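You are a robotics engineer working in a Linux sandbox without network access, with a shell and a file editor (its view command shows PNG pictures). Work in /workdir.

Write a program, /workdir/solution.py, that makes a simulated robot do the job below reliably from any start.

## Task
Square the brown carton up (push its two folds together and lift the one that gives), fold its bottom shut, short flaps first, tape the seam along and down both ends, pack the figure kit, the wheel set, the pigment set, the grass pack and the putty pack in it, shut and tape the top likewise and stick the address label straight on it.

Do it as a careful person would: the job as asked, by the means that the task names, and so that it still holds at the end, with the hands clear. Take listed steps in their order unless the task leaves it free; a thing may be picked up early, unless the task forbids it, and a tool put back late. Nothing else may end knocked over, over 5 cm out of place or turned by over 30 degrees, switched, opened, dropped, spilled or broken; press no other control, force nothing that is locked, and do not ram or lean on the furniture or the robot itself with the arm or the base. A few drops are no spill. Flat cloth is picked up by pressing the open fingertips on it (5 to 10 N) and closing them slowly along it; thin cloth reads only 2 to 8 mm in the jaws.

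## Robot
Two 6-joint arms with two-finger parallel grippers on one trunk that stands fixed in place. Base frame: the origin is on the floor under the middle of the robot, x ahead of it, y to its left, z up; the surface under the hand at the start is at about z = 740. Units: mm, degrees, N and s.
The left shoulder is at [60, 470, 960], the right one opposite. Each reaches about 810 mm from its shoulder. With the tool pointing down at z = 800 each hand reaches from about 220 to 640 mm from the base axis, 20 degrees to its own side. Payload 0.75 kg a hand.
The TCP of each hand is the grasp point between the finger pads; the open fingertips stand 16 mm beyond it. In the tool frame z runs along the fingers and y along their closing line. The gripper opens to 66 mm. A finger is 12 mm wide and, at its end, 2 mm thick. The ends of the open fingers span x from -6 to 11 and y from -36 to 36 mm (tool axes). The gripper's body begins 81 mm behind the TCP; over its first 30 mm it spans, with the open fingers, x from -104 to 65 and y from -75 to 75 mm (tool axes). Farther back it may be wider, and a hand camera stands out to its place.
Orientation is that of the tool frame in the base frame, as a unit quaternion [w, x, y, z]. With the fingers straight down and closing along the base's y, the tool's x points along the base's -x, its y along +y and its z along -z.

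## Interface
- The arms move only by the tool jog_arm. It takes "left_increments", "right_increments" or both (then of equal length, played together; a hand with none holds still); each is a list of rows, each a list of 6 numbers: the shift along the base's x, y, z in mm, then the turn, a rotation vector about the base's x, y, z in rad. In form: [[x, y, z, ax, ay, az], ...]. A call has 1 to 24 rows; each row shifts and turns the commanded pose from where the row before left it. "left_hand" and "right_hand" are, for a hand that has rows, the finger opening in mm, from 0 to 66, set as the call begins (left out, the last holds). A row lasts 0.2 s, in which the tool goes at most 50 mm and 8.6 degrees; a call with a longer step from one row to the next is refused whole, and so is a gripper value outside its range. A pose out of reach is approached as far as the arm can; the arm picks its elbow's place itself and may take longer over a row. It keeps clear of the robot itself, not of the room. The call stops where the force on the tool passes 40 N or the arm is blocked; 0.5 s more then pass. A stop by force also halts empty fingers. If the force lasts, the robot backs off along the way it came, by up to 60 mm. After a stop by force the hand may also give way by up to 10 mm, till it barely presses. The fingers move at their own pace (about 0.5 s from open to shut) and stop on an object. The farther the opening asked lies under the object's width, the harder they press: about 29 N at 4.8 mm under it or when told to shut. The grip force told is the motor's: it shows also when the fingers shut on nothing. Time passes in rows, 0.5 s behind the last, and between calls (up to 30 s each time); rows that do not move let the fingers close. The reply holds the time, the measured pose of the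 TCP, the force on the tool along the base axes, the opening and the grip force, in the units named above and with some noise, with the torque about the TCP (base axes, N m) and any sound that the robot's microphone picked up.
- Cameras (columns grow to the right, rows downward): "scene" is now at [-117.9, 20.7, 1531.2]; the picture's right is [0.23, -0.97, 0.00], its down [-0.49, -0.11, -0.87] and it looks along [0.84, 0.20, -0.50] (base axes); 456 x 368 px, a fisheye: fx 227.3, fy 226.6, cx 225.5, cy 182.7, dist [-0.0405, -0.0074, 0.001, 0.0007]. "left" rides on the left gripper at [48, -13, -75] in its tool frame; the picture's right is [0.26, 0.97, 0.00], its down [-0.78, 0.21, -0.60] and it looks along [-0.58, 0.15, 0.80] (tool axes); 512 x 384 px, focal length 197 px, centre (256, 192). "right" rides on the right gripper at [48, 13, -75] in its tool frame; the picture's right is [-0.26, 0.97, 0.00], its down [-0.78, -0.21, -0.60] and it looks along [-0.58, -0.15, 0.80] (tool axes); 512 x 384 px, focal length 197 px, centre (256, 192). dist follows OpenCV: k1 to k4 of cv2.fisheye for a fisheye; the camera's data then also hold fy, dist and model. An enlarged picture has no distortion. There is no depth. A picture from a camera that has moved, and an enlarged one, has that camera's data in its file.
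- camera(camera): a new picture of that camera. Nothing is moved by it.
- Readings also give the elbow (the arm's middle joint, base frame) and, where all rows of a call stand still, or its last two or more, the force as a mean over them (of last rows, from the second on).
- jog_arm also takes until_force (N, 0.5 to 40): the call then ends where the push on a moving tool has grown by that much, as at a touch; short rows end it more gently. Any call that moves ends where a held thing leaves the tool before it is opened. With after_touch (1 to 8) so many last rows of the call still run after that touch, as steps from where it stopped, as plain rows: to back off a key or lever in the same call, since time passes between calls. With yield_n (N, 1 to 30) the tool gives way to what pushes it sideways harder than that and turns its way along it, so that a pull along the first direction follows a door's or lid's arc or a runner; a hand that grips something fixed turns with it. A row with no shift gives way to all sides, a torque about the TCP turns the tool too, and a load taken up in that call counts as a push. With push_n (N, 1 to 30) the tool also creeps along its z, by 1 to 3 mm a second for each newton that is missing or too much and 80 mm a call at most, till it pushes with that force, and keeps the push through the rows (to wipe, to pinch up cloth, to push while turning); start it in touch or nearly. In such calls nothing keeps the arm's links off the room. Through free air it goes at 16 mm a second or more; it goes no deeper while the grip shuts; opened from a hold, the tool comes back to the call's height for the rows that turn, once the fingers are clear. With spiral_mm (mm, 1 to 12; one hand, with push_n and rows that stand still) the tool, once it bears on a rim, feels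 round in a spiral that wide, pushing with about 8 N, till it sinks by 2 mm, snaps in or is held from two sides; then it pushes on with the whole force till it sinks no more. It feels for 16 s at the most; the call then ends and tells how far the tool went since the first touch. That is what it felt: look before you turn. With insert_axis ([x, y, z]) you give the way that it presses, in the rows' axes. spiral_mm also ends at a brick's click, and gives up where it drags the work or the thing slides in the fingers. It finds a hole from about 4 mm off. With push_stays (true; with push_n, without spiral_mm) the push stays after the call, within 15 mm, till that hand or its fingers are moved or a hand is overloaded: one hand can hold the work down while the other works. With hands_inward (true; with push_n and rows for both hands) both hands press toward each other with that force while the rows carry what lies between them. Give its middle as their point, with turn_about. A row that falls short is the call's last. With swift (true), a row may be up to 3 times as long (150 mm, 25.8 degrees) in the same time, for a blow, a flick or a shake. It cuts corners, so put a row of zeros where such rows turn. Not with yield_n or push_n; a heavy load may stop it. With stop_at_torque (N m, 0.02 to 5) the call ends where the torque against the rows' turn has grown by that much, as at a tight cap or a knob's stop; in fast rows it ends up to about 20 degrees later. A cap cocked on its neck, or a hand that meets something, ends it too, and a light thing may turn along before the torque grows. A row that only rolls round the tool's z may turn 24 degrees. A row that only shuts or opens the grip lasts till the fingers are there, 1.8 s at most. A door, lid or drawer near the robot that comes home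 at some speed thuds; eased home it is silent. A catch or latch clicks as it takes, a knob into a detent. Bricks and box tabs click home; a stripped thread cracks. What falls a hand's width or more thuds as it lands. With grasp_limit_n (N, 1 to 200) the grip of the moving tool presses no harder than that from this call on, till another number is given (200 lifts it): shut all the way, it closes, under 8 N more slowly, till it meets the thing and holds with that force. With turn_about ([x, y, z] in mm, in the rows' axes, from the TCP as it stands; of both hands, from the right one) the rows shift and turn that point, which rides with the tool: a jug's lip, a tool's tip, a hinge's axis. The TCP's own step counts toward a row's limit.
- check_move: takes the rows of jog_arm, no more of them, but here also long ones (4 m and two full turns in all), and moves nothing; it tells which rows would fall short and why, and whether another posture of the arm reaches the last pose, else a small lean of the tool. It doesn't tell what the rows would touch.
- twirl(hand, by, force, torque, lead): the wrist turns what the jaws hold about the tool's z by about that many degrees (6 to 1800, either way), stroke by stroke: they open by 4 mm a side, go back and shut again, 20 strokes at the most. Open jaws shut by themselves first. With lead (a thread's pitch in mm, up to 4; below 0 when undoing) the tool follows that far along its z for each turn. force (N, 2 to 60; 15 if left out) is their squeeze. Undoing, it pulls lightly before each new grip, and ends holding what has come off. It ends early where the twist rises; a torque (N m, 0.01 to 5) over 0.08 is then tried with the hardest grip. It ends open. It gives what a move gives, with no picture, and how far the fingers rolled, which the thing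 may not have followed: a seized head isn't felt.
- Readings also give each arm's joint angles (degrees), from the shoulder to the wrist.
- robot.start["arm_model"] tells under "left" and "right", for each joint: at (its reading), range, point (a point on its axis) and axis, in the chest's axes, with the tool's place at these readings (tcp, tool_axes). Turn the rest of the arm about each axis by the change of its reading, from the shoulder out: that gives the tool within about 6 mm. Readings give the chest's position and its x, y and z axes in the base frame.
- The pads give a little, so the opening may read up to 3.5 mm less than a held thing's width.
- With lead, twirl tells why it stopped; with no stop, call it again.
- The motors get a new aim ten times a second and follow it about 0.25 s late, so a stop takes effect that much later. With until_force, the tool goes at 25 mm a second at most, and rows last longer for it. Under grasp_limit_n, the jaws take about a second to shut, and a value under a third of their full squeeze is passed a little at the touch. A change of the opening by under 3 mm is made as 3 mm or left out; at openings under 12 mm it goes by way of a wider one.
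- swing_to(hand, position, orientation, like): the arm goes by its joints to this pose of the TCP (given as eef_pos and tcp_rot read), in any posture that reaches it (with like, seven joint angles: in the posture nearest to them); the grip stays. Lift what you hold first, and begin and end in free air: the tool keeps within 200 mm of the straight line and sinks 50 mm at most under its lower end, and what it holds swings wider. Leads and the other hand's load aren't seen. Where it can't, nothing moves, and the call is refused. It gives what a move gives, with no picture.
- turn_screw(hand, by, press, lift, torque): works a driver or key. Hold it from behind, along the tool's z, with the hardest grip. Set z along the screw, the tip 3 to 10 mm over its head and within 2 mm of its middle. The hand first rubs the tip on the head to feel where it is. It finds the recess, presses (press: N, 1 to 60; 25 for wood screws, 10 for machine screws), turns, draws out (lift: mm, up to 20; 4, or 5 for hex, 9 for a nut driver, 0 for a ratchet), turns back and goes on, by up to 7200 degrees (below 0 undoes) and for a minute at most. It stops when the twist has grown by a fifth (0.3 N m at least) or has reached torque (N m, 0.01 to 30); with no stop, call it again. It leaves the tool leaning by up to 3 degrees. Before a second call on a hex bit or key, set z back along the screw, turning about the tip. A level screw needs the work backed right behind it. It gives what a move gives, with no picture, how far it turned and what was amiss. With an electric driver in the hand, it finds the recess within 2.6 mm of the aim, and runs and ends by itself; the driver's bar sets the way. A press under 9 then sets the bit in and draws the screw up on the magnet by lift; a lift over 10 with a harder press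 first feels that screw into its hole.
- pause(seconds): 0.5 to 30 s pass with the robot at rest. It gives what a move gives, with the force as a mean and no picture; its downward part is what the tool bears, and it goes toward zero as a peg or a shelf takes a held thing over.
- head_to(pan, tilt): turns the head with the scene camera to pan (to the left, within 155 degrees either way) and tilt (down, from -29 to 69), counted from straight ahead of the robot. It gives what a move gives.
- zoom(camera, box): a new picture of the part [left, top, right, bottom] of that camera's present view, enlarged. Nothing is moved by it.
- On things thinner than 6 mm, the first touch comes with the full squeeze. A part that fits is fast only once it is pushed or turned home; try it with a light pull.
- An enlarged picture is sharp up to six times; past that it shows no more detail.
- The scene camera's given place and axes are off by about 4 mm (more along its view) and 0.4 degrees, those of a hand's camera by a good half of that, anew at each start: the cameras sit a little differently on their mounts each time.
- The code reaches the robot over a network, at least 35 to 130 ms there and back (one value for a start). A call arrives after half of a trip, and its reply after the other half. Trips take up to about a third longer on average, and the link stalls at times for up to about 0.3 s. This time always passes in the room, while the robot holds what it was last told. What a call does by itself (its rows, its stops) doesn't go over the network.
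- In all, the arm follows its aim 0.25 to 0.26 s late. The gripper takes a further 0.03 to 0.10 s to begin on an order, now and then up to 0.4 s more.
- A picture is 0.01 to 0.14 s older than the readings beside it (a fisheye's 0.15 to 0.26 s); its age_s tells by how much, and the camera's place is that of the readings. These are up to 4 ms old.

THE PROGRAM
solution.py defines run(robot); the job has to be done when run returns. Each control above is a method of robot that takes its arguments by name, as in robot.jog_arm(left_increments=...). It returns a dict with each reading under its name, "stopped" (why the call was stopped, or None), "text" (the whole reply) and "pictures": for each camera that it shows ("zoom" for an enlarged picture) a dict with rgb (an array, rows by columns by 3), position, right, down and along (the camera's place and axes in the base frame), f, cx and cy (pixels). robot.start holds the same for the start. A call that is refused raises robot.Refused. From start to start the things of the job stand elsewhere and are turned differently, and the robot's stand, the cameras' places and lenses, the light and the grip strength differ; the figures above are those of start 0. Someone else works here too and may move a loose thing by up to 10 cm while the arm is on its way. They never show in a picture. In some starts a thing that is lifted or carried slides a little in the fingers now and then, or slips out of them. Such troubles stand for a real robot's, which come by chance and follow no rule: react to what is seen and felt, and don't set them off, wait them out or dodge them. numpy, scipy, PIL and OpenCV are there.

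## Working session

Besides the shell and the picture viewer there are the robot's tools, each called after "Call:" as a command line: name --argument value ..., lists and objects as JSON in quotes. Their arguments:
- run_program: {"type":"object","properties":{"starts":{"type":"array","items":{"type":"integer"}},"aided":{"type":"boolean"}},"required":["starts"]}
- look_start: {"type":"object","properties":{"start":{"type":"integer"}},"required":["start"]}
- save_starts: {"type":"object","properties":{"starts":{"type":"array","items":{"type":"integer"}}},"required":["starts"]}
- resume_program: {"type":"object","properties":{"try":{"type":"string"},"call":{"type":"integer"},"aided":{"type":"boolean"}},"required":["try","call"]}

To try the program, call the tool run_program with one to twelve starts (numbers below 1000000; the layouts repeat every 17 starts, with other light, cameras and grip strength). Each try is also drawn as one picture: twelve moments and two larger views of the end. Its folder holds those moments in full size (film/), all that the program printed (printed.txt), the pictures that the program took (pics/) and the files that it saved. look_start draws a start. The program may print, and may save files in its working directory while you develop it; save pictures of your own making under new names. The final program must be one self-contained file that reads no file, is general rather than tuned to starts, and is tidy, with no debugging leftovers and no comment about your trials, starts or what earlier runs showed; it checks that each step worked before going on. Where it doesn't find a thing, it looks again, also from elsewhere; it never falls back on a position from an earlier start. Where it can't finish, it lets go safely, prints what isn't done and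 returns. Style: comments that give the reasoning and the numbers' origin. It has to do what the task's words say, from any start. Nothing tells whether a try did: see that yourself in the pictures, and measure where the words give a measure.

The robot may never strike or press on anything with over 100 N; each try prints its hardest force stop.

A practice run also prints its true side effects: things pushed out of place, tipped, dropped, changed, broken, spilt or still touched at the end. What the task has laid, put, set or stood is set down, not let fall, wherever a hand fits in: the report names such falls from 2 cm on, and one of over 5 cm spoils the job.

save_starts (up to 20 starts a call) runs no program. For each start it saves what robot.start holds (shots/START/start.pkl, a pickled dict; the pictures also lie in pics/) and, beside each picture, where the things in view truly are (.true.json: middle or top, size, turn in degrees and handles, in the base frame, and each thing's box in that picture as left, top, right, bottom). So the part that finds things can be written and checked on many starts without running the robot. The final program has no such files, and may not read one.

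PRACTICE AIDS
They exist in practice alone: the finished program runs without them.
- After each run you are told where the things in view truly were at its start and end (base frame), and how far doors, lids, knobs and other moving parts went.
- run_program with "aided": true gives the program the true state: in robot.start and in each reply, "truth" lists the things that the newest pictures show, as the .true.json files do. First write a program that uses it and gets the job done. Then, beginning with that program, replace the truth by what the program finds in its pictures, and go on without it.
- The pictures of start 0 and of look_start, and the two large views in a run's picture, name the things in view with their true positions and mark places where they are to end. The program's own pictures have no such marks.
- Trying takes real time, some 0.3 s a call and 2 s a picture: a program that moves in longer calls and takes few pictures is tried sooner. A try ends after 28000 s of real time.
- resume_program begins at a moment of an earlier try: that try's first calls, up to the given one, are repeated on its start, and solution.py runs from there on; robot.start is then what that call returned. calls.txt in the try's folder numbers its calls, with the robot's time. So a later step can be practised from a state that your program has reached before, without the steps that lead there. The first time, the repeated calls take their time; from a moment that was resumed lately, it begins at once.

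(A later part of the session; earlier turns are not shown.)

```bash
cd /workdir; cat src/30_eye.py src/35_shapes.py src/48_see_packs.py
```

```text
# ---------------------------------------------------------------- the scene camera

HEAD = {"pan": 0, "tilt": 58}       # the fisheye then covers all the work, so the head never moves again
# Joint angles that put the open fingertips before the bare table in varied postures, 80 mm or more above it.
SHOW_FINGERS = [(43, 11, 98, 12, 70, 68), (28, 12, 114, 9, 52, 81), (-1, -30, 144, 24, 63, 57),
                (26, -29, 136, 0, 69, 85), (23, -18, 152, 14, 40, 89), (17, 30, 101, 49, 65, 72),
                (35, 6, 125, 79, 44, 54), (-12, -5, 146, 47, 53, -15)]
# How far each arm's joint readings (degrees) and the camera's mount (mm, degrees) are commonly off.
USUAL_ERROR = vec(*[1, 0.25, 0.25, 1.5, 2, 2] * 2, 3, 3, 5, 0.4, 0.4, 0.4)


# Tints as View.colour gives them, measured on the things themselves, lit and in shade. Table and carton are "brown".
TINTS = [("brown", 0.03, -0.02), ("grey", -0.17, 0.32), ("green", -0.42, 0), ("green", -0.16, -0.22), ("blue", -0.42, 0.6),
         ("orange", 0.36, -0.43), ("orange", 0.48, -0.75), ("yellow", 0.02, -0.45), ("yellow", 0.08, -0.8), ("red", 0.7, 0.1)]
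PAR = dict(thr=20, self=0.5, wide=3, len=3.5, sig=1.8)


def camera_frame(picture):
    return Pose(picture["position"], np.column_stack([picture[k] for k in ("right", "down", "along")]))


class View:
    """A picture with its pinhole camera. Colours are taken relative to `table`, which takes out the colour cast."""

    def __init__(self, picture, mount, table=None):
        self.rgb, self.f, self.centre = picture["rgb"], picture["f"], vec(picture["cx"], picture["cy"])
        self.camera, self.table = camera_frame(picture) @ mount, table
        self.ridges = {}

    def pixels(self, points):
        d = self.camera.inv() @ points
        return self.centre + self.f * d[..., :2] / d[..., 2:]

    def at_height(self, pixels, z):
        d = (np.asarray(pixels, float) - self.centre) / self.f
        d = np.concatenate([d, np.ones_like(d[..., :1])], -1) @ self.camera.R.T
        return self.camera.p + d * (z - self.camera.p[2]) / d[..., 2:]

    def scale(self, point):
        """Pixels a millimetre at this point."""
        return self.f / (self.camera.inv() @ point)[2]

    def read(self, points, image, *layer):
        """The image's values where these points show; the border stands in for what lies outside."""
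        u, v = np.moveaxis(np.rint(self.pixels(points)).astype(int), -1, 0)
        return image[(*layer, v.clip(0, self.rgb.shape[0] - 1), u.clip(0, self.rgb.shape[1] - 1))]

    @cached_property
    def colour(self):
        """The logarithms of red over green, of blue over green, and of green."""
        red, green, blue = cv2.split(np.log((cv2.GaussianBlur(self.rgb.astype(np.float32), (0, 0), 0.9) + 3)
                                            / np.float32(self.table + 3)))
        return np.dstack([red - green, blue - green, green])

    @cached_property
    def nearest_tint(self):
        return np.argmin([((self.colour[..., :2] - np.float32(tint[1:])) ** 2).sum(2) for tint in TINTS], 0)

    def tinted(self, name):
        return np.array([tint[0] == name for tint in TINTS])[self.nearest_tint]

    @cached_property
    def white(self):
        return self.tinted("grey") & (self.colour[..., 2] > -0.15)

    @cached_property
    def blind(self):
        """The picture's border and the robot's own dark grey parts: they tell nothing about what lies behind."""
        robot = (self.tinted("grey") & (self.colour[..., 2] < -0.4)).astype(np.uint8)
        blind = cv2.dilate(cv2.morphologyEx(robot, cv2.MORPH_OPEN, np.ones((5, 5))), np.ones((7, 7))) > 0
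        blind[[0, -1]] = blind[:, [0, -1]] = True
        return blind

    @cached_property
    def edges(self):
        """For each of twelve directions, how clearly a step or a thin line runs that way, from 0 to 1."""
        image = np.log(self.rgb.astype(np.float32) + 50)
        energy = np.array([sum((cv2.filter2D(image, -1, kernel) ** 2).sum(2) for kernel in edge_filters(angle))
                           for angle in range(0, 180, 15)])
        grain = np.median(energy[:, ::3, ::3][:, ~self.blind[::3, ::3]])
        return energy / (energy + PAR['thr'] * grain + PAR['self'] * energy.mean(0))

    def support(self, points, directions, slack, shifts=0):
        """How well the picture bears out each edge point, if it may be off by about `slack` pixels.

        Only what stands out from its surroundings counts, so print and shading give nothing.
        """
        if slack not in self.ridges:
            blur = lambda width: np.array([cv2.GaussianBlur(layer, (0, 0), width) for layer in self.edges])
            self.ridges[slack] = (blur(slack) - blur(PAR['wide'] + 2 * slack)) * ~self.blind
        layer = np.rint(heading((self.pixels(points + directions) - self.pixels(points)).T) / 15).astype(int) % 12
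        return self.read(points + shifts, self.ridges[slack], layer)


def edge_filters(angle):
    """A filter for steps and one for lines that run at this angle; they are long, to get faint ones out of the grain."""
    v, u = np.mgrid[-10:11, -10:11]
    along, across = (u * cosd(angle) + v * sind(angle)) / PAR['len'], (v * cosd(angle) - u * sind(angle)) / PAR['sig']
    window = np.exp(-(across ** 2 + along ** 2) / 2)
    pair = np.sin(1.5 * across) * window, np.cos(1.5 * across) * window
    return [np.float32(kernel - window * kernel.sum() / window.sum()) for kernel in pair]


def find_fingertip(view, tool, width, side, reach):
    """Matches a dark finger's outline within `reach` mm of its expected place; gives the tip's pixel and a score."""
    corners = view.pixels(tool @ finger(width, side, 24))
    end, scale = corners[:4].mean(0), view.scale(tool.p)
    grey = np.log(cv2.GaussianBlur(view.rgb.max(2).astype(np.float32), (0, 0), 0.7) + 8)
    dark = np.percentile(grey, 3)
    grey = np.clip(grey, dark + 0.45, dark + 1.1)       # all backgrounds look alike, and all parts of the hand
    r, (u, v) = int(30 * scale), np.round(end).astype(int)
    outline = (view.pixels(tool @ finger(width, side, 40)) - (u, v) + r + 0.5) * 8 - 0.5
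    shape = cv2.fillConvexPoly(np.zeros((16 * r + 8,) * 2, np.uint8),
                               cv2.convexHull(np.round(outline).astype(np.int32)), 255)
    shape = cv2.resize(shape, (2 * r + 1,) * 2, interpolation=cv2.INTER_AREA) / np.float32(255)
    near = np.hypot(*np.mgrid[-r:r + 1, -r:r + 1]) < 0.8 * np.linalg.norm(corners[4:].mean(0) - end)
    kernel = (cv2.GaussianBlur(shape, (0, 0), 1.5 * scale) - shape) * near
    kernel /= np.where(kernel > 0, kernel[kernel > 0].sum(), -kernel[kernel < 0].sum())
    score = cv2.filter2D(grey, -1, kernel)
    rows, columns = np.indices(score.shape)
    window = np.hypot(columns - u, rows - v)[1:-1, 1:-1] < reach * scale
    j, i = np.add(np.unravel_index(np.argmax(score[1:-1, 1:-1] * window), window.shape), 1)
    return end + (i - u + peak(*score[j, i - 1:i + 2]), j - v + peak(*score[j - 1:j + 2, i])), score[j, i]


def peak(before, at, after):
    """Where between three samples their parabola has its top."""
    return np.clip(0.5 * (before - after) / (before - 2 * at + after - 1e-9), -1, 1)


class Eye:
    def __init__(self, body):
        self.body, self.mount = body, Pose()
        body.call("head_to", **HEAD)
        self.lens = dict(body.call("camera", camera="scene")["pictures"]["scene"], rgb=None)

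    def picture(self, point, span):
        """An enlarged picture, about `span` mm wide at the point in its middle."""
        if not self.body.still:     # a picture is up to 0.26 s old, and the arms come to rest as late
            self.body.wait(0.5)
        lens = self.lens
        d = camera_frame(lens).inv() @ point
        angle = np.arctan2(np.hypot(*d[:2]), d[2])
        angle *= 1 + sum(k * angle ** (2 * n) for n, k in enumerate(lens["dist"], 1))
        middle = vec(lens["cx"], lens["cy"]) + vec(lens["f"], lens["fy"]) * angle * unit(d[:2])
        size = int(span * lens["f"] / np.linalg.norm(d))
        u, v = map(int, np.clip(middle - size / 2, 0, vec(456, 368) - size))
        return self.body.call("zoom", camera="scene", box=[u, v, u + size, v + size])["pictures"]["zoom"]

    def view(self, point, span):
        return View(self.picture(point, span), self.mount)

    def calibrate(self):
        """Finds what the joint readings and the camera's mount are off by, from the fingertips in the pictures.

        Both errors stay the same through a start; with them known, hands and camera agree within a millimetre.
        """
        shots = []
        for q in SHOW_FINGERS:
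            self.body.swing(*[forward(hand, q) for hand in HANDS], grip=dict.fromkeys(HANDS, 66))
            for hand, arm in self.body.arm.items():
                picture = self.picture(arm.pose.p, 200)
                shots.append((hand, arm.q, arm.width, picture))

        def model(errors, hand, q, picture):
            offsets = errors[:12].reshape(2, 6)[HANDS.index(hand)]
            return View(picture, Pose().nudged(errors[12:])), forward(hand, q + offsets)

        def misses(errors):
            rest = [errors / USUAL_ERROR / 2]
            for (hand, q, width, picture), side, pixel in tips:
                view, tool = model(errors, hand, q, picture)
                rest.append((view.pixels(tool @ finger(width, side, 0))[:4].mean(0) - pixel) / view.scale(tool.p))
            return np.concatenate(rest)

        errors = np.zeros(18)
        for reach in (28, 8, 4):
            tips = []
            for shot in shots:
                hand, q, width, picture = shot
                for side in (1, -1):
                    pixel, score = find_fingertip(*model(errors, hand, q, picture), width, side, reach)
                    if score > 0.4:     # a whole tip before the table scores 0.45 to 0.6
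                        tips.append((shot, side, pixel))
            errors = least_squares(misses, errors, loss="soft_l1").x
        self.fit = len(tips), np.abs(misses(errors)[18:]).mean()
        if len(tips) < 18 or np.abs(misses(errors)[18:]).mean() > 1.0:
            raise Trouble("the fingertips can't be made out in the pictures")
        self.mount = Pose().nudged(errors[12:])
        for arm, offsets in zip(self.body.arm.values(), errors[:12].reshape(2, 6)):
            arm.recalibrate(offsets)
# ---------------------------------------------------------------- matching shapes to pictures

class Prism:
    """A convex outline, anticlockwise in the frame's x and y, that reaches from `low` to `high` along its z."""

    def __init__(self, frame, outline, low, high):
        outline = np.asarray(outline, float)
        flanks = (np.roll(outline, -1, 0) - outline)[:, ::-1] * (1, -1)
        flanks /= np.linalg.norm(flanks, axis=1, keepdims=True)
        self.rims = [frame @ np.c_[outline, [z] * len(outline)] for z in (low, high)]
        self.normals = np.vstack([np.c_[flanks, [0] * len(outline)], -Z, Z]) @ frame.R.T
        self.offsets = np.r_[(flanks * outline).sum(1), -low, high] + self.normals @ frame.p

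    def edges(self, eye):
        """Both ends of each edge that faces the eye. Of a round flank only the two outermost lines count."""
        facing = self.normals @ eye > self.offsets
        flanks, before = facing[:-2], np.roll(facing[:-2], 1)
        upright = flanks | before if len(flanks) < 12 else flanks != before
        return np.concatenate([np.stack(self.rims, 1)[upright]] + [
            np.stack([rim, np.roll(rim, -1, 0)], 1)[flanks | end] for rim, end in zip(self.rims, facing[-2:])])

    def hides(self, points, eye):
        rate = (eye - points) @ self.normals.T
        crossing = (self.offsets - 0.3 - points @ self.normals.T) / (rate + 1e-9)
        return np.where(rate < 0, crossing, 0).max(1) < np.where(rate > 0, crossing, 1).min(1)


def block(frame, x, y, z):
    return Prism(frame, [(x[0], y[0]), (x[1], y[0]), (x[1], y[1]), (x[0], y[1])], *z)


def drum(centre, radius, z):
    return Prism(Pose((*centre, 0)), [(radius * cosd(a), radius * sind(a)) for a in range(0, 360, 15)], *z)


def sketch(view, pose, parts, spacing, among=None):
    """Points on the parts' edges that the camera can see past `among`, and the edges' directions."""
    eye = pose.inv() @ view.camera.p
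    ends = np.concatenate([part.edges(eye) for part in parts])
    lengths = np.linalg.norm(ends[:, 1] - ends[:, 0], axis=1)
    directions = (ends[:, 1] - ends[:, 0]) / lengths[:, None]
    way = np.arange(spacing / 2, lengths.sum(), spacing)
    n = np.searchsorted(lengths.cumsum(), way)
    points = ends[n, 1] - directions[n] * (lengths.cumsum()[n] - way)[:, None]
    seen = ~np.any([part.hides(points, eye) for part in among or parts], 0)
    return points[seen], directions[n][seen]


def slide_to_fit(view, parts, pose, reach, turn_by):
    """Shifts and turns a thing over the table, in ever finer steps, to where its edges are borne out best.

    Gives a score, up to 1, and the pose.
    """
    size = max(np.ptp(np.concatenate([part.rims[0] for part in parts]), axis=0)) / 2
    for slack, step in [(slack, step) for slack, step in ((3, 5), (1.5, 2), (0.7, 0.7)) if step < reach]:
        fine = np.degrees(step / size)
        shifts = lattice((-reach, reach), (-reach, reach), n=2 * int(np.ceil(reach / step)) + 1) @ np.eye(3)[:2]
        tries = []
        for angle in np.linspace(-turn_by, turn_by, 2 * int(np.ceil(turn_by / fine)) + 1):
            turned = Pose(pose.p, rz(angle) @ pose.R)
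            if not tries or step > 3 and len(tries) % 4 == 0:
                points, directions = sketch(view, turned, parts, size * (0.03 + step / 100))
            scores = view.support(turned @ points, directions @ turned.R.T, slack, shifts[:, None]).mean(1)
            tries.append((scores.max(), turned + shifts[scores.argmax()]))
        score, pose = max(tries, key=first)
        reach, turn_by = step, fine
    return score, pose


def first(pair):
    return pair[0]


def climb(score, start, steps, rounds=4):
    """Changes one number at a time while the score grows, by steps that are halved each round. Gives score and numbers."""
    best = score(start), np.asarray(start, float)
    for scale in 0.5 ** np.arange(rounds):
        for _ in range(12):
            before = best[0]
            for step in np.diag(steps) * scale:
                best = max([best] + [(score(tried), tried) for tried in (best[1] + step, best[1] - step)], key=first)
            if best[0] <= before:
                break
    return best


class Evidence:
    """A picture that is above zero where a thing seems to be, and below zero where it seems not to be."""

    def __init__(self, view, image):
        self.view, self.sums = view, np.cumsum(np.pad(image, 1), axis=1, dtype=float)

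    def within(self, corners):
        """The sum inside the outline of these corners, by Green's theorem, and the outline's area."""
        hull = cv2.convexHull(np.float32(self.view.pixels(corners)))[:, 0]
        sides = np.roll(hull, -1, 0) - hull
        rim = hull + sides * np.linspace(0.02, 0.98, 25)[:, None, None]
        sums = ndimage.map_coordinates(self.sums, [rim[..., 1] + 1, rim[..., 0] + 0.5], order=1, mode="nearest")
        return sums.mean(0) @ sides[:, 1], cv2.contourArea(hull)
# ---------------------------------------------------------------- finding the packs

PACKS = {"figure kit": (84, 52, 26), "wheel set": (66, 44, 30), "pigment set": (88, 34, 34),
         "grass pack": (58, 42, 24), "putty pack": (78, 30, 28)}
PACK_TINTS = dict(zip(PACKS, ("green", "blue", "orange", "yellow", "red")))


class Pack:
    """A pack as it lies: its frame is in the middle of its top, x along the longer side of that."""

    def __init__(self, name, pose, size):
        self.name, self.pose, self.size = name, pose, size
        self.low, self.high = np.multiply(size, (-0.5, -0.5, -1)), np.multiply(size, (0.5, 0.5, 0))
        self.corners = pose @ lattice(*zip(self.low, self.high), n=2)


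def pack_evidence(view, name):
    """A pack is its colour with white print. Other packs and the robot may be in front of it."""
    own = view.tinted(PACK_TINTS[name])
    beside = cv2.dilate(np.uint8(own), np.ones((15, 15))) > 0
    table = view.tinted("brown") & (view.colour[..., 2] > -1)
    return Evidence(view, np.select([own, view.white & beside, table, view.blind], [1, 0.6, -0.8, 0], -0.1))


def fit_pack(view, name, middle, sizes, yaws):
    """The pack near this point that explains the picture best, and a score up to 1."""
    evidence, fits = pack_evidence(view, name), []
    for size, yaw in itertools.product(sizes, yaws):
        lying = lambda at: Pack(name, flat_pose(at[0], at[1], TABLE + size[2], at[2]), size)
        start = view.at_height(view.pixels(middle), TABLE + size[2] / 2)
        total, at = climb(lambda at: evidence.within(lying(at).corners)[0], (*start[:2], yaw), (4, 4, 8))
        fits.append((total * (1 if size == PACKS[name] else PAR.get('side', .9)), lying(at)))
    total, pack = max(fits, key=first)
    return total / evidence.within(pack.corners)[1], pack


def spot_pack(view, name, carton):
    length, width, height = PACKS[name]
    places = lattice((190, 760), (-330, 800), n=150) @ np.eye(3)[:2] + (TABLE + 15) * Z
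    size = int(30 * view.scale(view.at_height((228, 228), TABLE)))
    dense = lambda mask, k: cv2.blur(np.float32(mask), (k, k))
    likely = dense(view.tinted(PACK_TINTS[name]), size) * np.minimum(dense(view.white, size), 0.1)
    likely[[0, -1]] = likely[:, [0, -1]] = 0
    middle = places[view.read(places, likely).argmax()]
    sizes = [(length, width, height), (length, height, width), (width, height, length)]
    return fit_pack(view, name, middle, sizes, (0, 45, 90, 135))
```

```bash
cd /workdir; cat src/50_packs.py src/58_see_carton.py src/60_carton.py
```

```text
# ---------------------------------------------------------------- handling the packs

# A pack's frame lies in the middle of its top, x along its length.
PACKS = {"figure kit": (84, 52, 26), "wheel set": (66, 44, 30), "pigment set": (88, 34, 34),
         "grass pack": (58, 42, 24), "putty pack": (78, 30, 28)}
# Where packs wait while the carton is made: left of all that work, and far enough apart for the fingers.
WAITING = [(545, 610), (425, 560), (545, 490), (425, 440), (545, 370), (425, 680)]
HAND_OVER = [(300, 150), (275, 125)]        # both hands reach these
PACK_GRIP = 12                      # N: holds a pack of 100 g many times over and doesn't crush it
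PACKING_PITCH = 14                  # the hand's rear camera then passes above the carton's rim
HOVER = 80                          # from this height the hand doesn't hide the pack


def pack_opening(name):
    return min(66, PACKS[name][1] + 18)


def pack_grip(name, flip, pitch, roll):
    """The tool's pose in the pack's frame. The tips go 13 mm deep, or less where the lower one would meet the table."""
    depth = min(13, PACKS[name][2] - 3 - (pack_opening(name) / 2 + 1.5) * abs(sind(roll)))
    return place(-depth * Z, rz(flip) @ rx(roll) @ ry(-pitch) @ DOWN)


def obstacles(name, packs, label):
    """Boxes (frame, low corner, high corner) that a hand at this pack has to keep off."""
    boxes = [(pose, np.multiply(PACKS[other], (-0.5, -0.5, -1)), np.multiply(PACKS[other], (0.5, 0.5, 0)))
             for other, pose in packs.items() if other != name]
    feeder = (label, (-57, -60, -75), (86, 60, 0))
    trunk = (Pose(), (-999, -999, 0), (176 + 16, 999, 833 + 16))       # the robot itself keeps 25 mm off its plate
    leaflet = (Pose(), (max(550, packs[name].p[0] + 60), -999, 0), (999, -60, 1100))
    return boxes + [feeder, trunk, leaflet]


def choose_grip(name, packs, label, hands=HANDS, pitches=(PACKING_PITCH, 0, 22, 30, 38, -14, -22, -30, -38)):
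    """The hand and the grip (flip, pitch, roll) that reach this pack with the least slant and the most room.

    Pitch is about the closing line and keeps the pads flat on the pack, so it costs less than roll.
    """
    boxes, options = obstacles(name, packs, label), []
    outline = np.vstack([HAND_BODY] + [finger(pack_opening(name), s, d) for s in (1, -1) for d in (12, 25, 40, 60)])
    for grip in itertools.product((0, 180), pitches, (0, 8, -8, 14, -14, 19, -19, 24, -24)):
        local = pack_grip(name, *grip)
        tool = packs[name] @ local
        bite = -(local @ TIP)[2] - PACKS[name][1] / 2 * abs(np.tan(np.radians(grip[2])))     # of the upper finger
        for hand in hands:
            if bite > 4 and at_ease(hand, tool) and at_ease(hand, tool + HOVER * Z):
                room = min(gap(tool @ outline, *box) for box in boxes)
                cost = abs(grip[2]) + 0.3 * abs(grip[1] - PACKING_PITCH) + 0.03 * abs(inverse(hand, tool)[5])
                options.append((cost + 5 * max(0, 12 - room) + 50 * (hand == "right"), hand, grip))
    return min(options)[1:] if options else (None, None)


def check_hold(body, hand, name):
    if not PACKS[name][1] - 8 < body.arm[hand].width < PACKS[name][1] + 6:
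        raise Trouble(f"the {name} isn't in the fingers")


def pick_pack(body, eye, name, packs, hand, grip):
    """Takes the pack and lifts it over its neighbours."""
    arm, local = body.arm[hand], pack_grip(name, *grip)
    body.swing(**{hand: packs[name] @ local + HOVER * Z}, grip={hand: pack_opening(name)})
    pack = find_pack(eye, name, packs[name])
    confirm(pack, packs[name], name)
    tool = pack @ local
    body.move(**{hand: tool + 25 * Z}, speed=20, free=True)
    confirm(find_pack(eye, name, pack), pack, name)
    body.move(**{hand: tool}, speed=8)
    if arm.held_back()[2] > 5:
        raise Trouble(f"a finger has landed on the {name}")
    body.grip(hand, 0, rows=8, grasp_limit_n=PACK_GRIP)
    check_hold(body, hand, name)
    body.move(**{hand: tool + 52 * Z}, speed=15)
    check_hold(body, hand, name)


def release(body, hand, opening, way_out):
    body.grip(hand, opening, grasp_limit_n=200)
    body.move(**{hand: body.arm[hand].goal.pushing(0 * Z) + way_out}, speed=20)


def set_aside(body, eye, name, packs, label):
    """Moves one pack to a free waiting place or, from the right hand's side, to where the left can take it."""
    hand, grip = choose_grip(name, packs, label)
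    if hand is None:
        raise Trouble(f"the {name} lies out of reach")
    others = [pose.p[:2] for other, pose in packs.items() if other != name]
    spots = [s for s in (WAITING if hand == "left" else HAND_OVER) if all(np.hypot(*(s - p)) > 90 for p in others)]
    local = pack_grip(name, 0, grip[1], 0)      # once it is lifted, a pack lies square between the pads
    turns = sorted(range(-165, 181, 15), key=abs)
    ends = [flat_pose(*s, TABLE + PACKS[name][2], yaw) @ local for s in spots for yaw in turns]
    end = next((e for e in ends if at_ease(hand, e) and at_ease(hand, e + HOVER * Z)), None)
    if end is None:
        raise Trouble(f"there is no free place for the {name}")
    pick_pack(body, eye, name, packs, hand, grip)
    lifted = body.arm[hand].goal
    if lifted.p[0] > 450 and lifted.p[1] < 200:     # first back from the label feeder
        back = unit((shoulder(hand) - lifted.p) * (1, 1, 0))
        way = lifted + 70 * back
        if hand == "right":                         # this one has to pass in front of it
            way = flat_pose(390, -220, TABLE + PACKS[name][2] + 52, 60) @ local
        body.swing(**{hand: way})
    body.swing(**{hand: end + 52 * Z})
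    check_hold(body, hand, name)
    body.move(**{hand: end + 12 * Z}, speed=15, free=True)
    body.move(**{hand: end}, speed=5)
    DBGP(body, hand, name, end @ local.inv())
    release(body, hand, pack_opening(name), HOVER * Z)
    body.rest([hand])


def DBGP(body, hand, name, want):
    look(body, want.p, 76); t = DEV.T[name]
    P('  set', name, want.inv() @ t['centre'] + PACKS[name][2] / 2 * Z, round(wrap(t['yaw'] - yaw_of(want), 180)), t['tilt'], body.arm[hand].width, body.arm[hand].held_back()[:3])


def clear_packs(body, eye):
    """Squaring and turning the carton need the whole middle of the table, so the packs wait at the side."""
    label = find_label(eye)
    packs = find_packs(eye, PACKS)
    astray = [name for name, pose in packs.items() if pose.p[1] < 340]
    if not astray:
        return True
    set_aside(body, eye, max(astray, key=lambda name: packs[name].p[1]), packs, label)
# ---------------------------------------------------------------- finding the carton

def carton_parts(upper, lower=0, angle=90, frame=Pose()):
    """Four upper flaps (two short, two long) bent in by the angles `upper`, the lower ones and the walls."""
    lean = WIDTH * vec(-sind(angle), -cosd(angle))
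    a, b = vec(WIDTH / 2, -LENGTH / 2), vec(WIDTH / 2, LENGTH / 2)
    flaps, rest = [], []
    for (start, end), bent in zip(((b, b + lean), (a + lean, a), (a, b), (b + lean, a + lean)), upper):
        span = np.hypot(*(end - start))
        sunk = 4 * (span < LENGTH - 1)
        wall = frame @ flat_pose(*start, 0, heading(end - start))
        flap = lambda z, bend: block(wall @ Pose((0, -CARD / 2, z), rx(-bend)), (3, span - 3), (-CARD / 2, CARD / 2), (0, FLAP + 1))
        flaps.append(flap(-sunk, bent))
        rest += [flap(sunk - DEPTH, 180 - lower), block(wall, (0, span), (-CARD, 0), (sunk - DEPTH, -sunk))]
    return flaps + rest


def sleeve_parts(angle):
    return carton_parts([0] * 4, 0, angle, Pose((DEPTH / 2, 0, SIDE), ry(90)))
# ---------------------------------------------------------------- making the carton

# The carton's measures between its creases, from the pictures.
LENGTH, WIDTH, DEPTH, FLAP, CARD = 220.0, 150.0, 91.0, 75.0, 3.5
END, SIDE = LENGTH / 2 + CARD, WIDTH / 2 + CARD         # from the middle to the outer faces
# Lying, the carton is a sleeve. Its frame is on the table under the front wall's middle, y along that wall.
# Standing, its frame is level with the upper long creases, y along the seam.
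RIM_ON_FLAPS, RIM_ON_BOTTOM = TABLE + DEPTH + FLAP + 1, TABLE + DEPTH + 2.5
# Here both arms reach all round the carton, clear of the robot's plate, the label feeder and the tape gun.
WORK = (335, 25)
SHUT, OPEN = dict.fromkeys(HANDS, 0), dict.fromkeys(HANDS, 66)


def pressing(sleeve, rise, force):
    """Shut fingertips on both ends of the flat carton, as upright as the reach allows: slanted ones slip."""
    stage = {}
    for hand, spot in (("left", (-20, 90, 8)), ("right", (0, -200, 12))):
        point = sleeve @ spot + rise * Z
        out = unit((point - shoulder(hand)) * (1, 1, 0))
        tilt = np.degrees(np.arcsin(np.clip((np.hypot(*(point - shoulder(hand))[:2]) - 585) / 216, 0, 1)))
        stage[hand] = place(point, axes(out * sind(tilt) - Z * cosd(tilt), x=-out), TIP + 5 * X, -force * Z)
    return stage


def drag_flat(body, eye, sleeve, goal):
    body.swing(**pressing(sleeve, 110, 0), grip=SHUT)
    body.follow([pressing(sleeve, 25, 0)], free=True)
    confirm(find_sleeve(eye, sleeve)[0], sleeve, "carton")
    body.follow([pressing(sleeve, 0, 0), pressing(sleeve, 0, 10)], speed=6)
    body.follow([pressing(sleeve.toward(goal, t), 0, 10) for t in np.linspace(0, 1, 9)[1:]], speed=10, spin=3)
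    body.follow([pressing(goal, 0, 0), pressing(goal, 15, 0)], speed=8)


def backstop(sleeve, back=0, rise=0, lean=22, force=0):
    """The left fingertips, shut and standing on the table against the left fold."""
    point = (0, LENGTH / 2 + 10 * cosd(lean) + back, rise)
    R = rx(-lean) @ rz(90) @ DOWN
    return (sleeve @ place(point, R, TIP - 5 * X)).pushing(sleeve.R @ (0, -force, -2 * (rise == 0)))


NOTCH_FINGER = TIP - 33 * Y         # the outer one of the open right fingers


def in_notch(sleeve, angle, radius=WIDTH, inward=0, down=0):
    """That fingertip at the right fold, which goes round the front wall's right crease as the carton opens."""
    point = (0, -LENGTH / 2 - radius * cosd(angle), CARD + 1 + radius * sind(angle))
    return (sleeve @ place(point, rx(18) @ DOWN, NOTCH_FINGER)).pushing(sleeve.R @ (0, inward, -down))


def raise_sleeve(body, eye, sleeve, angle):
    """Pushes the two folds together and lifts the right one till the end walls stand; gives the carton's frame then.

    A fingertip jams if it is slid over the table, so the left one is set down and the carton is pushed up to it.
    """
    left, right = (body.arm[hand] for hand in HANDS)
    beside = in_notch(sleeve, angle) + sleeve.R @ (0, -10, 0)
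    body.swing(backstop(sleeve, 5, 160), beside + 160 * Z, grip={"left": 0, "right": 66})
    body.move(backstop(sleeve, 5, 15), beside + 15 * Z, free=True)
    confirm(find_sleeve(eye, sleeve)[0], sleeve, "carton")
    body.move(backstop(sleeve, 5), beside, speed=4)
    sleeve = sleeve + sleeve.R @ (0, 5 + left.held_back()[1], 0)
    body.move(right=in_notch(sleeve, angle), speed=4)
    body.move(backstop(sleeve, force=11), in_notch(sleeve, angle, inward=12))
    DBG('squeezed', sleeve, left, right)
    for last in (30, 84):
        stages = [{"left": backstop(sleeve, lean=np.interp(a, (50, 84), (22, 33)), force=force),
                   "right": in_notch(sleeve, a, inward=force, down=max(a - 30, 0) / 9)}
                  for a in range(6, last + 1, 6) if a > angle for force in [np.interp(a, (14, 30, 84), (12, 8, 3))]]
        if stages and body.lag() < 9:
            body.follow(stages, speed=last / 12)
        DBG(last, sleeve, left, right)
        angle = max(angle, last)
    if body.lag() >= 9:
        body.move(**{hand: arm.goal.pushing(0 * Z) + (0, -15 * MIRROR[hand], 25) for hand, arm in body.arm.items()},
                  speed=6)
        raise Trouble("a fingertip has lost its fold")
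    return sleeve


def DBG(tag, sleeve, left, right):
    P('  ', tag, 'L', sleeve.inv() @ (left.pose @ TIP), left.held_back()[:3], left.force, 'R', sleeve.inv() @ (right.pose @ NOTCH_FINGER), right.held_back()[:3], right.force)
    quick(DEV.eye.body, tag)


def overbend(body, sleeve, start):
    """The creases spring back by about 50 degrees, less after a while held; their stop is at 135.

    The fingertip lies deep in the fold, so the walls stand 3 degrees beyond the angle it is sent to.
    """
    body.move(right=[in_notch(sleeve, a, down=np.interp(a, (105, 125), (12, 4))) for a in np.linspace(start, 131, 9)],
              speed=5)
    DBG(131, sleeve, *body.arm.values())
    body.wait(30)
    body.move(right=[in_notch(sleeve, a, down=2) for a in np.linspace(131, 86.5, 8)], speed=6)
    DBG(86.5, sleeve, *body.arm.values())
    body.move(right=[in_notch(sleeve, 86.5), in_notch(sleeve, 86.5, WIDTH + 25)], speed=3)


def square_up(body, eye):
    sleeve, angle = find_sleeve(eye)
    spot = flat_pose(*WORK, TABLE)      # there nothing is in the way of the fingers at the folds
    if angle > 86.5:
        return True
    if angle < 10 and not agree(sleeve, spot, 10, 4):
        drag_flat(body, eye, sleeve, spot)
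    elif angle > 70:
        body.swing(right=in_notch(sleeve, angle - 3, WIDTH + 60), grip={"right": 66})
        body.move(right=in_notch(sleeve, angle - 3, WIDTH + 10), free=True)
        body.move(right=[in_notch(sleeve, angle - 3), in_notch(sleeve, angle - 3, down=12)], speed=4)
        overbend(body, sleeve, angle - 3)
    else:
        sleeve = raise_sleeve(body, eye, sleeve, angle)
        # Pressed down on its standing wall, the carton stays put without the left hand.
        body.move(backstop(sleeve, lean=33, force=1), in_notch(sleeve, 85, inward=2, down=15), speed=4)
        body.move([backstop(sleeve, 8, 15, 33), backstop(sleeve, 40, 60, 33), backstop(sleeve, 150, 180)], speed=12)
        overbend(body, sleeve, 85)
    body.leave()


def clamp(middle, back=0, force=0, roll=0, rise=12):
    """Both hands level against the end walls, rolled about the line between them.

    Fingertips hold by friction only within about 12 degrees of square on; that much lifts the wrists off the table.
    The left hand is open and the right one shut: three points all touch, four wouldn't.
    """
    stage = {}
    for hand, m in MIRROR.items():
        tilt = rise * cosd(roll)
        R = ry(roll) @ rx(m * (90 - tilt)) @ rz(-90 * m) @ DOWN
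        stage[hand] = (middle @ place((0, -m * (END + back + 5 * abs(sind(tilt))), 0), R)).pushing(m * force * middle.R[:, 1])
    return stage


def roll_over(body, start, roll_from, roll_to, end, check):
    """Takes the carton between the hands, lifts it, rolls it about its length and sets it down on the work spot."""
    force, aloft = 8, flat_pose(*WORK, TABLE + 165)     # its corners sweep a radius of 144 mm
    body.swing(**clamp(start + 170 * Z, 45, roll=roll_from), grip={"left": 66, "right": 0})
    body.follow([clamp(start + 30 * Z, 35, roll=roll_from), clamp(start, 12, roll=roll_from)], free=True)
    check()
    body.follow([clamp(start, 0, f, roll_from) for f in (0, force)], speed=4)
    DBG2('clamped', start, body)
    body.follow([clamp(start + 20 * Z, 0, force, roll_from), clamp(aloft, 0, force, roll_from)], speed=10)
    DBG2('lifted', aloft, body)
    body.follow([clamp(aloft, 0, force, r) for r in np.linspace(roll_from, roll_to, 19)], speed=15, spin=5)
    DBG2('rolled', aloft, body)
    body.follow([clamp(end + 10 * Z, 0, force, roll_to), clamp(end, 0, force, roll_to)], speed=8)
    DBG2('down', end, body)
    body.follow([clamp(end, 0, 0, roll_to), clamp(end + 5 * Z, 20, 0, roll_to)], speed=6)
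    body.follow([clamp(end + 170 * Z, 50, 0, roll_to)], speed=25)
    body.rest()


def DBG2(tag, frame, body):
    P('  ', tag, *[x for h, a in body.arm.items() for x in (h[0], frame.inv() @ (a.pose @ TIP), a.held_back(), a.force.round())])
    allq(body)


def stand_up(body, eye):
    """Onto its top flaps, so that the bottom is up. Held 10 mm above its middle, the hands clear the table."""
    sleeve, _ = find_sleeve(eye)
    roll_over(body, sleeve + (SIDE + 10) * Z, -90, 0, flat_pose(*WORK, TABLE + FLAP + DEPTH / 2) + 10 * X,
              lambda: confirm(find_sleeve(eye, sleeve)[0], sleeve, "carton"))
    return True


def on_flap(box, crease, angle, radius, R, back=0, force=0):
    """Fingertips `radius` up the outside of the flap at this crease, which is bent in by `angle`, or `back` off it.

    Of a flap that leans out they can't get at the outside; there they push its edge with their flank.
    """
    inward = -unit(crease * (1, 1, 0))
    along = lambda a: inward * sind(a) + Z * cosd(a)
    into = along(max(angle, 0) + 90)
    corner = 5 * abs(R[:, 0] @ into) + 1.5 * abs(R[:, 1] @ into)
    point = crease + FLAP * along(angle) - (FLAP - radius) * along(max(angle, 0)) - (CARD + corner + back) * into
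    return (box @ place(point, R)).pushing(box.R @ into * force)


def on_short_flaps(box, angle, radius=62, back=0, force=0):
    """Open fingers on both short flaps, whose creases lie 4 mm under the long ones. One tip would skew the carton.

    Leaning out by 33 degrees or more, the hand's plate stays beyond the ends of the long flaps.
    """
    lean = np.interp(radius, (30, 62), (33, 45))
    return {hand: on_flap(box, vec(0, -m * LENGTH / 2, -4), angle, radius, rx(m * lean) @ rz(90 * m) @ DOWN, back, force)
            for hand, m in MIRROR.items()}


def fold_short(body, eye, rim):
    """Folds both short flaps in and on to their stop at 135 degrees, from where they spring back to about level."""
    box, short, _ = find_box(eye, rim)
    if min(short) > 78:         # under that, the long flaps would jam on their edges
        return True
    start = min(*short, 70)
    body.swing(**on_short_flaps(box + 90 * Z, start, back=25), grip=OPEN)
    body.follow([on_short_flaps(box, start, back=15)], free=True)
    confirm(find_box(eye, rim, box)[0], box, "carton")
    body.follow([on_short_flaps(box, a, force=min((a - start) / 4, 4)) for a in np.linspace(start, 75, 8)], speed=6)
    DBG3(75, box, body)
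    deep = [on_short_flaps(box, a, 30, force=8) for a in (85, 95, 105, 115, 125, 132)]
    body.follow([on_short_flaps(box, 80, 30, force=4)] + deep, speed=4)
    DBG3(134, box, body)
    body.wait(25)
    body.follow([on_short_flaps(box, a, 30) for a in (120, 105, 90, 75, 60)], speed=5)
    body.leave()


def DBG3(tag, frame, body):
    P('  ', tag, *[x for h, a in body.arm.items() for x in (h[0], frame.inv() @ (a.pose @ TIP), a.held_back()[:3], a.force.round())])
    allq(body)


def on_long_flaps(box, angle, back=0, force=0):
    """Shut fingertips on the middle of both long flaps, the left hand's on the far one.

    These slants keep the hands 20 mm or more off the carton, the robot's plate and each other, and within reach.
    """
    return {"left": on_flap(box, WIDTH / 2 * X, angle, 60, rx(-40) @ ry(10) @ rz(90) @ DOWN, back, force),
            "right": on_flap(box, -WIDTH / 2 * X, angle, 60, rx(25) @ ry(-26) @ rz(60) @ DOWN, back, force)}


def fold_long(body, eye, rim):
    """Shuts both long flaps and holds them a while. They spring back to about 53 degrees, till they are taped."""
    box, _, long = find_box(eye, rim)
    if min(long) > 45:
        return True
    start = min(*long, 30)
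    body.swing(**on_long_flaps(box + 90 * Z, start, 15), grip=SHUT)
    body.follow([on_long_flaps(box, start, 12)], free=True)
    confirm(find_box(eye, rim, box)[0], box, "carton")
    body.follow([on_long_flaps(box, a, force=min((a - start) / 5, 6)) for a in np.linspace(start, 45, 10)], speed=6)
    DBG3(45, box, body)
    body.follow([on_long_flaps(box, a, force=7) for a in (60, 75, 90)], speed=5)
    DBG3(90, box, body)
    body.wait(25)
    body.follow([on_long_flaps(box, a) for a in (75, 60, 45)] + [on_long_flaps(box, 45, 15)], speed=8)
    body.leave()


def inside_long_flaps(box, angle, radius=52, back=0, force=0):
    """Shut fingertips on the inside of both long flaps, which lean out by `angle`; the left hand's on the near one."""
    stage = {}
    for hand, side, R in (("left", -1, rx(-35) @ rz(30) @ DOWN), ("right", 1, rx(35) @ rz(-90) @ DOWN)):
        along, into = (vec(side * sind(a), 0, cosd(a)) for a in (angle, angle + 90))
        corner = 5 * abs(R[:, 0] @ into) + 1.5 * abs(R[:, 1] @ into)
        point = side * WIDTH / 2 * X + radius * along - (corner + back) * into
        stage[hand] = (box @ place(point, R)).pushing(box.R @ into * force)
    return stage


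def splay(body, eye):
    """Bends both long flaps out, at once so that the carton doesn't tip, to let the hand's rear camera past."""
    box, _, long = find_box(eye, RIM_ON_BOTTOM)
    if max(long) < -36:
        return True
    body.swing(**inside_long_flaps(box + 90 * Z, 0, back=15), grip=SHUT)
    confirm(find_box(eye, RIM_ON_BOTTOM, box)[0], box, "carton")
    body.follow([inside_long_flaps(box, 0, back=15)], speed=20, free=True)
    body.follow([inside_long_flaps(box, a, force=min(a / 7, 4)) for a in (0, 10, 20, 30, 45, 60, 70, 80)], speed=6)
    DBG3(-80, box, body)
    body.wait(5)
    body.follow([inside_long_flaps(box, a) for a in (70, 55, 40, 25)], speed=8)
    body.leave()


def at_corners(box, side, back=0, force=0):
    """Open fingers astride two opposite upright edges: the left hand's is the far (side 1) or near one of its end."""
    stage = {}
    for hand, m in MIRROR.items():
        corner, out = -m * vec(side * SIDE, END, 0), -m * unit((side, 1, 0))
        tool = place(corner + (back - 31) * out - 27 * Z, axes(-Z - 0.27 * out, x=out))
        stage[hand] = (box @ tool).pushing(-force * box.R @ unit(corner))
    return stage


def slide(body, eye, box, goal, side):
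    """Pushes and turns the standing carton over the table. Held by two corners, it needs no friction."""
    body.swing(**at_corners(box + 110 * Z, side, 20), grip=OPEN)
    body.follow([at_corners(box + 55 * Z, side, 18)], free=True)
    confirm(find_box(eye, box.p[2], box)[0], box, "carton")
    body.follow([at_corners(box + 10 * Z, side, 18), at_corners(box, side, 14)], speed=20, free=True)
    body.follow([at_corners(box, side, 0, f) for f in (0, 3)], speed=5)
    body.follow([at_corners(box.toward(goal, t), side, 0, 3) for t in np.linspace(0, 1, 19)[1:]], speed=15, spin=5)
    DBG3('slid', goal, body)
    body.follow([at_corners(goal, side), at_corners(goal, side, 14)], speed=7)
    body.leave()


def turn_across(body, eye, rim):
    """The first quarter of a half turn; the hands can't go round farther in one."""
    box = find_box(eye, rim)[0]
    if abs(yaw_of(box)) > 70:
        return True
    slide(body, eye, box, flat_pose(*WORK, rim, 90), 1)


def turn_along(body, eye, rim):
    box = find_box(eye, rim, flat_pose(*WORK, rim, -60))[0]
    if agree(box, flat_pose(*WORK, rim), 20, 8):
        return True
    slide(body, eye, box, flat_pose(*WORK, rim), -1)


def turn_over(body, eye):
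    """Onto its taped bottom, held by the middle of its walls."""
    box = find_box(eye, RIM_ON_FLAPS)[0]
    roll_over(body, box - (DEPTH / 2 + 4) * Z, 0, -180, flat_pose(*WORK, TABLE + CARD + DEPTH / 2 + 4),
              lambda: confirm(find_box(eye, RIM_ON_FLAPS, box)[0], box, "carton"))
    return True
```

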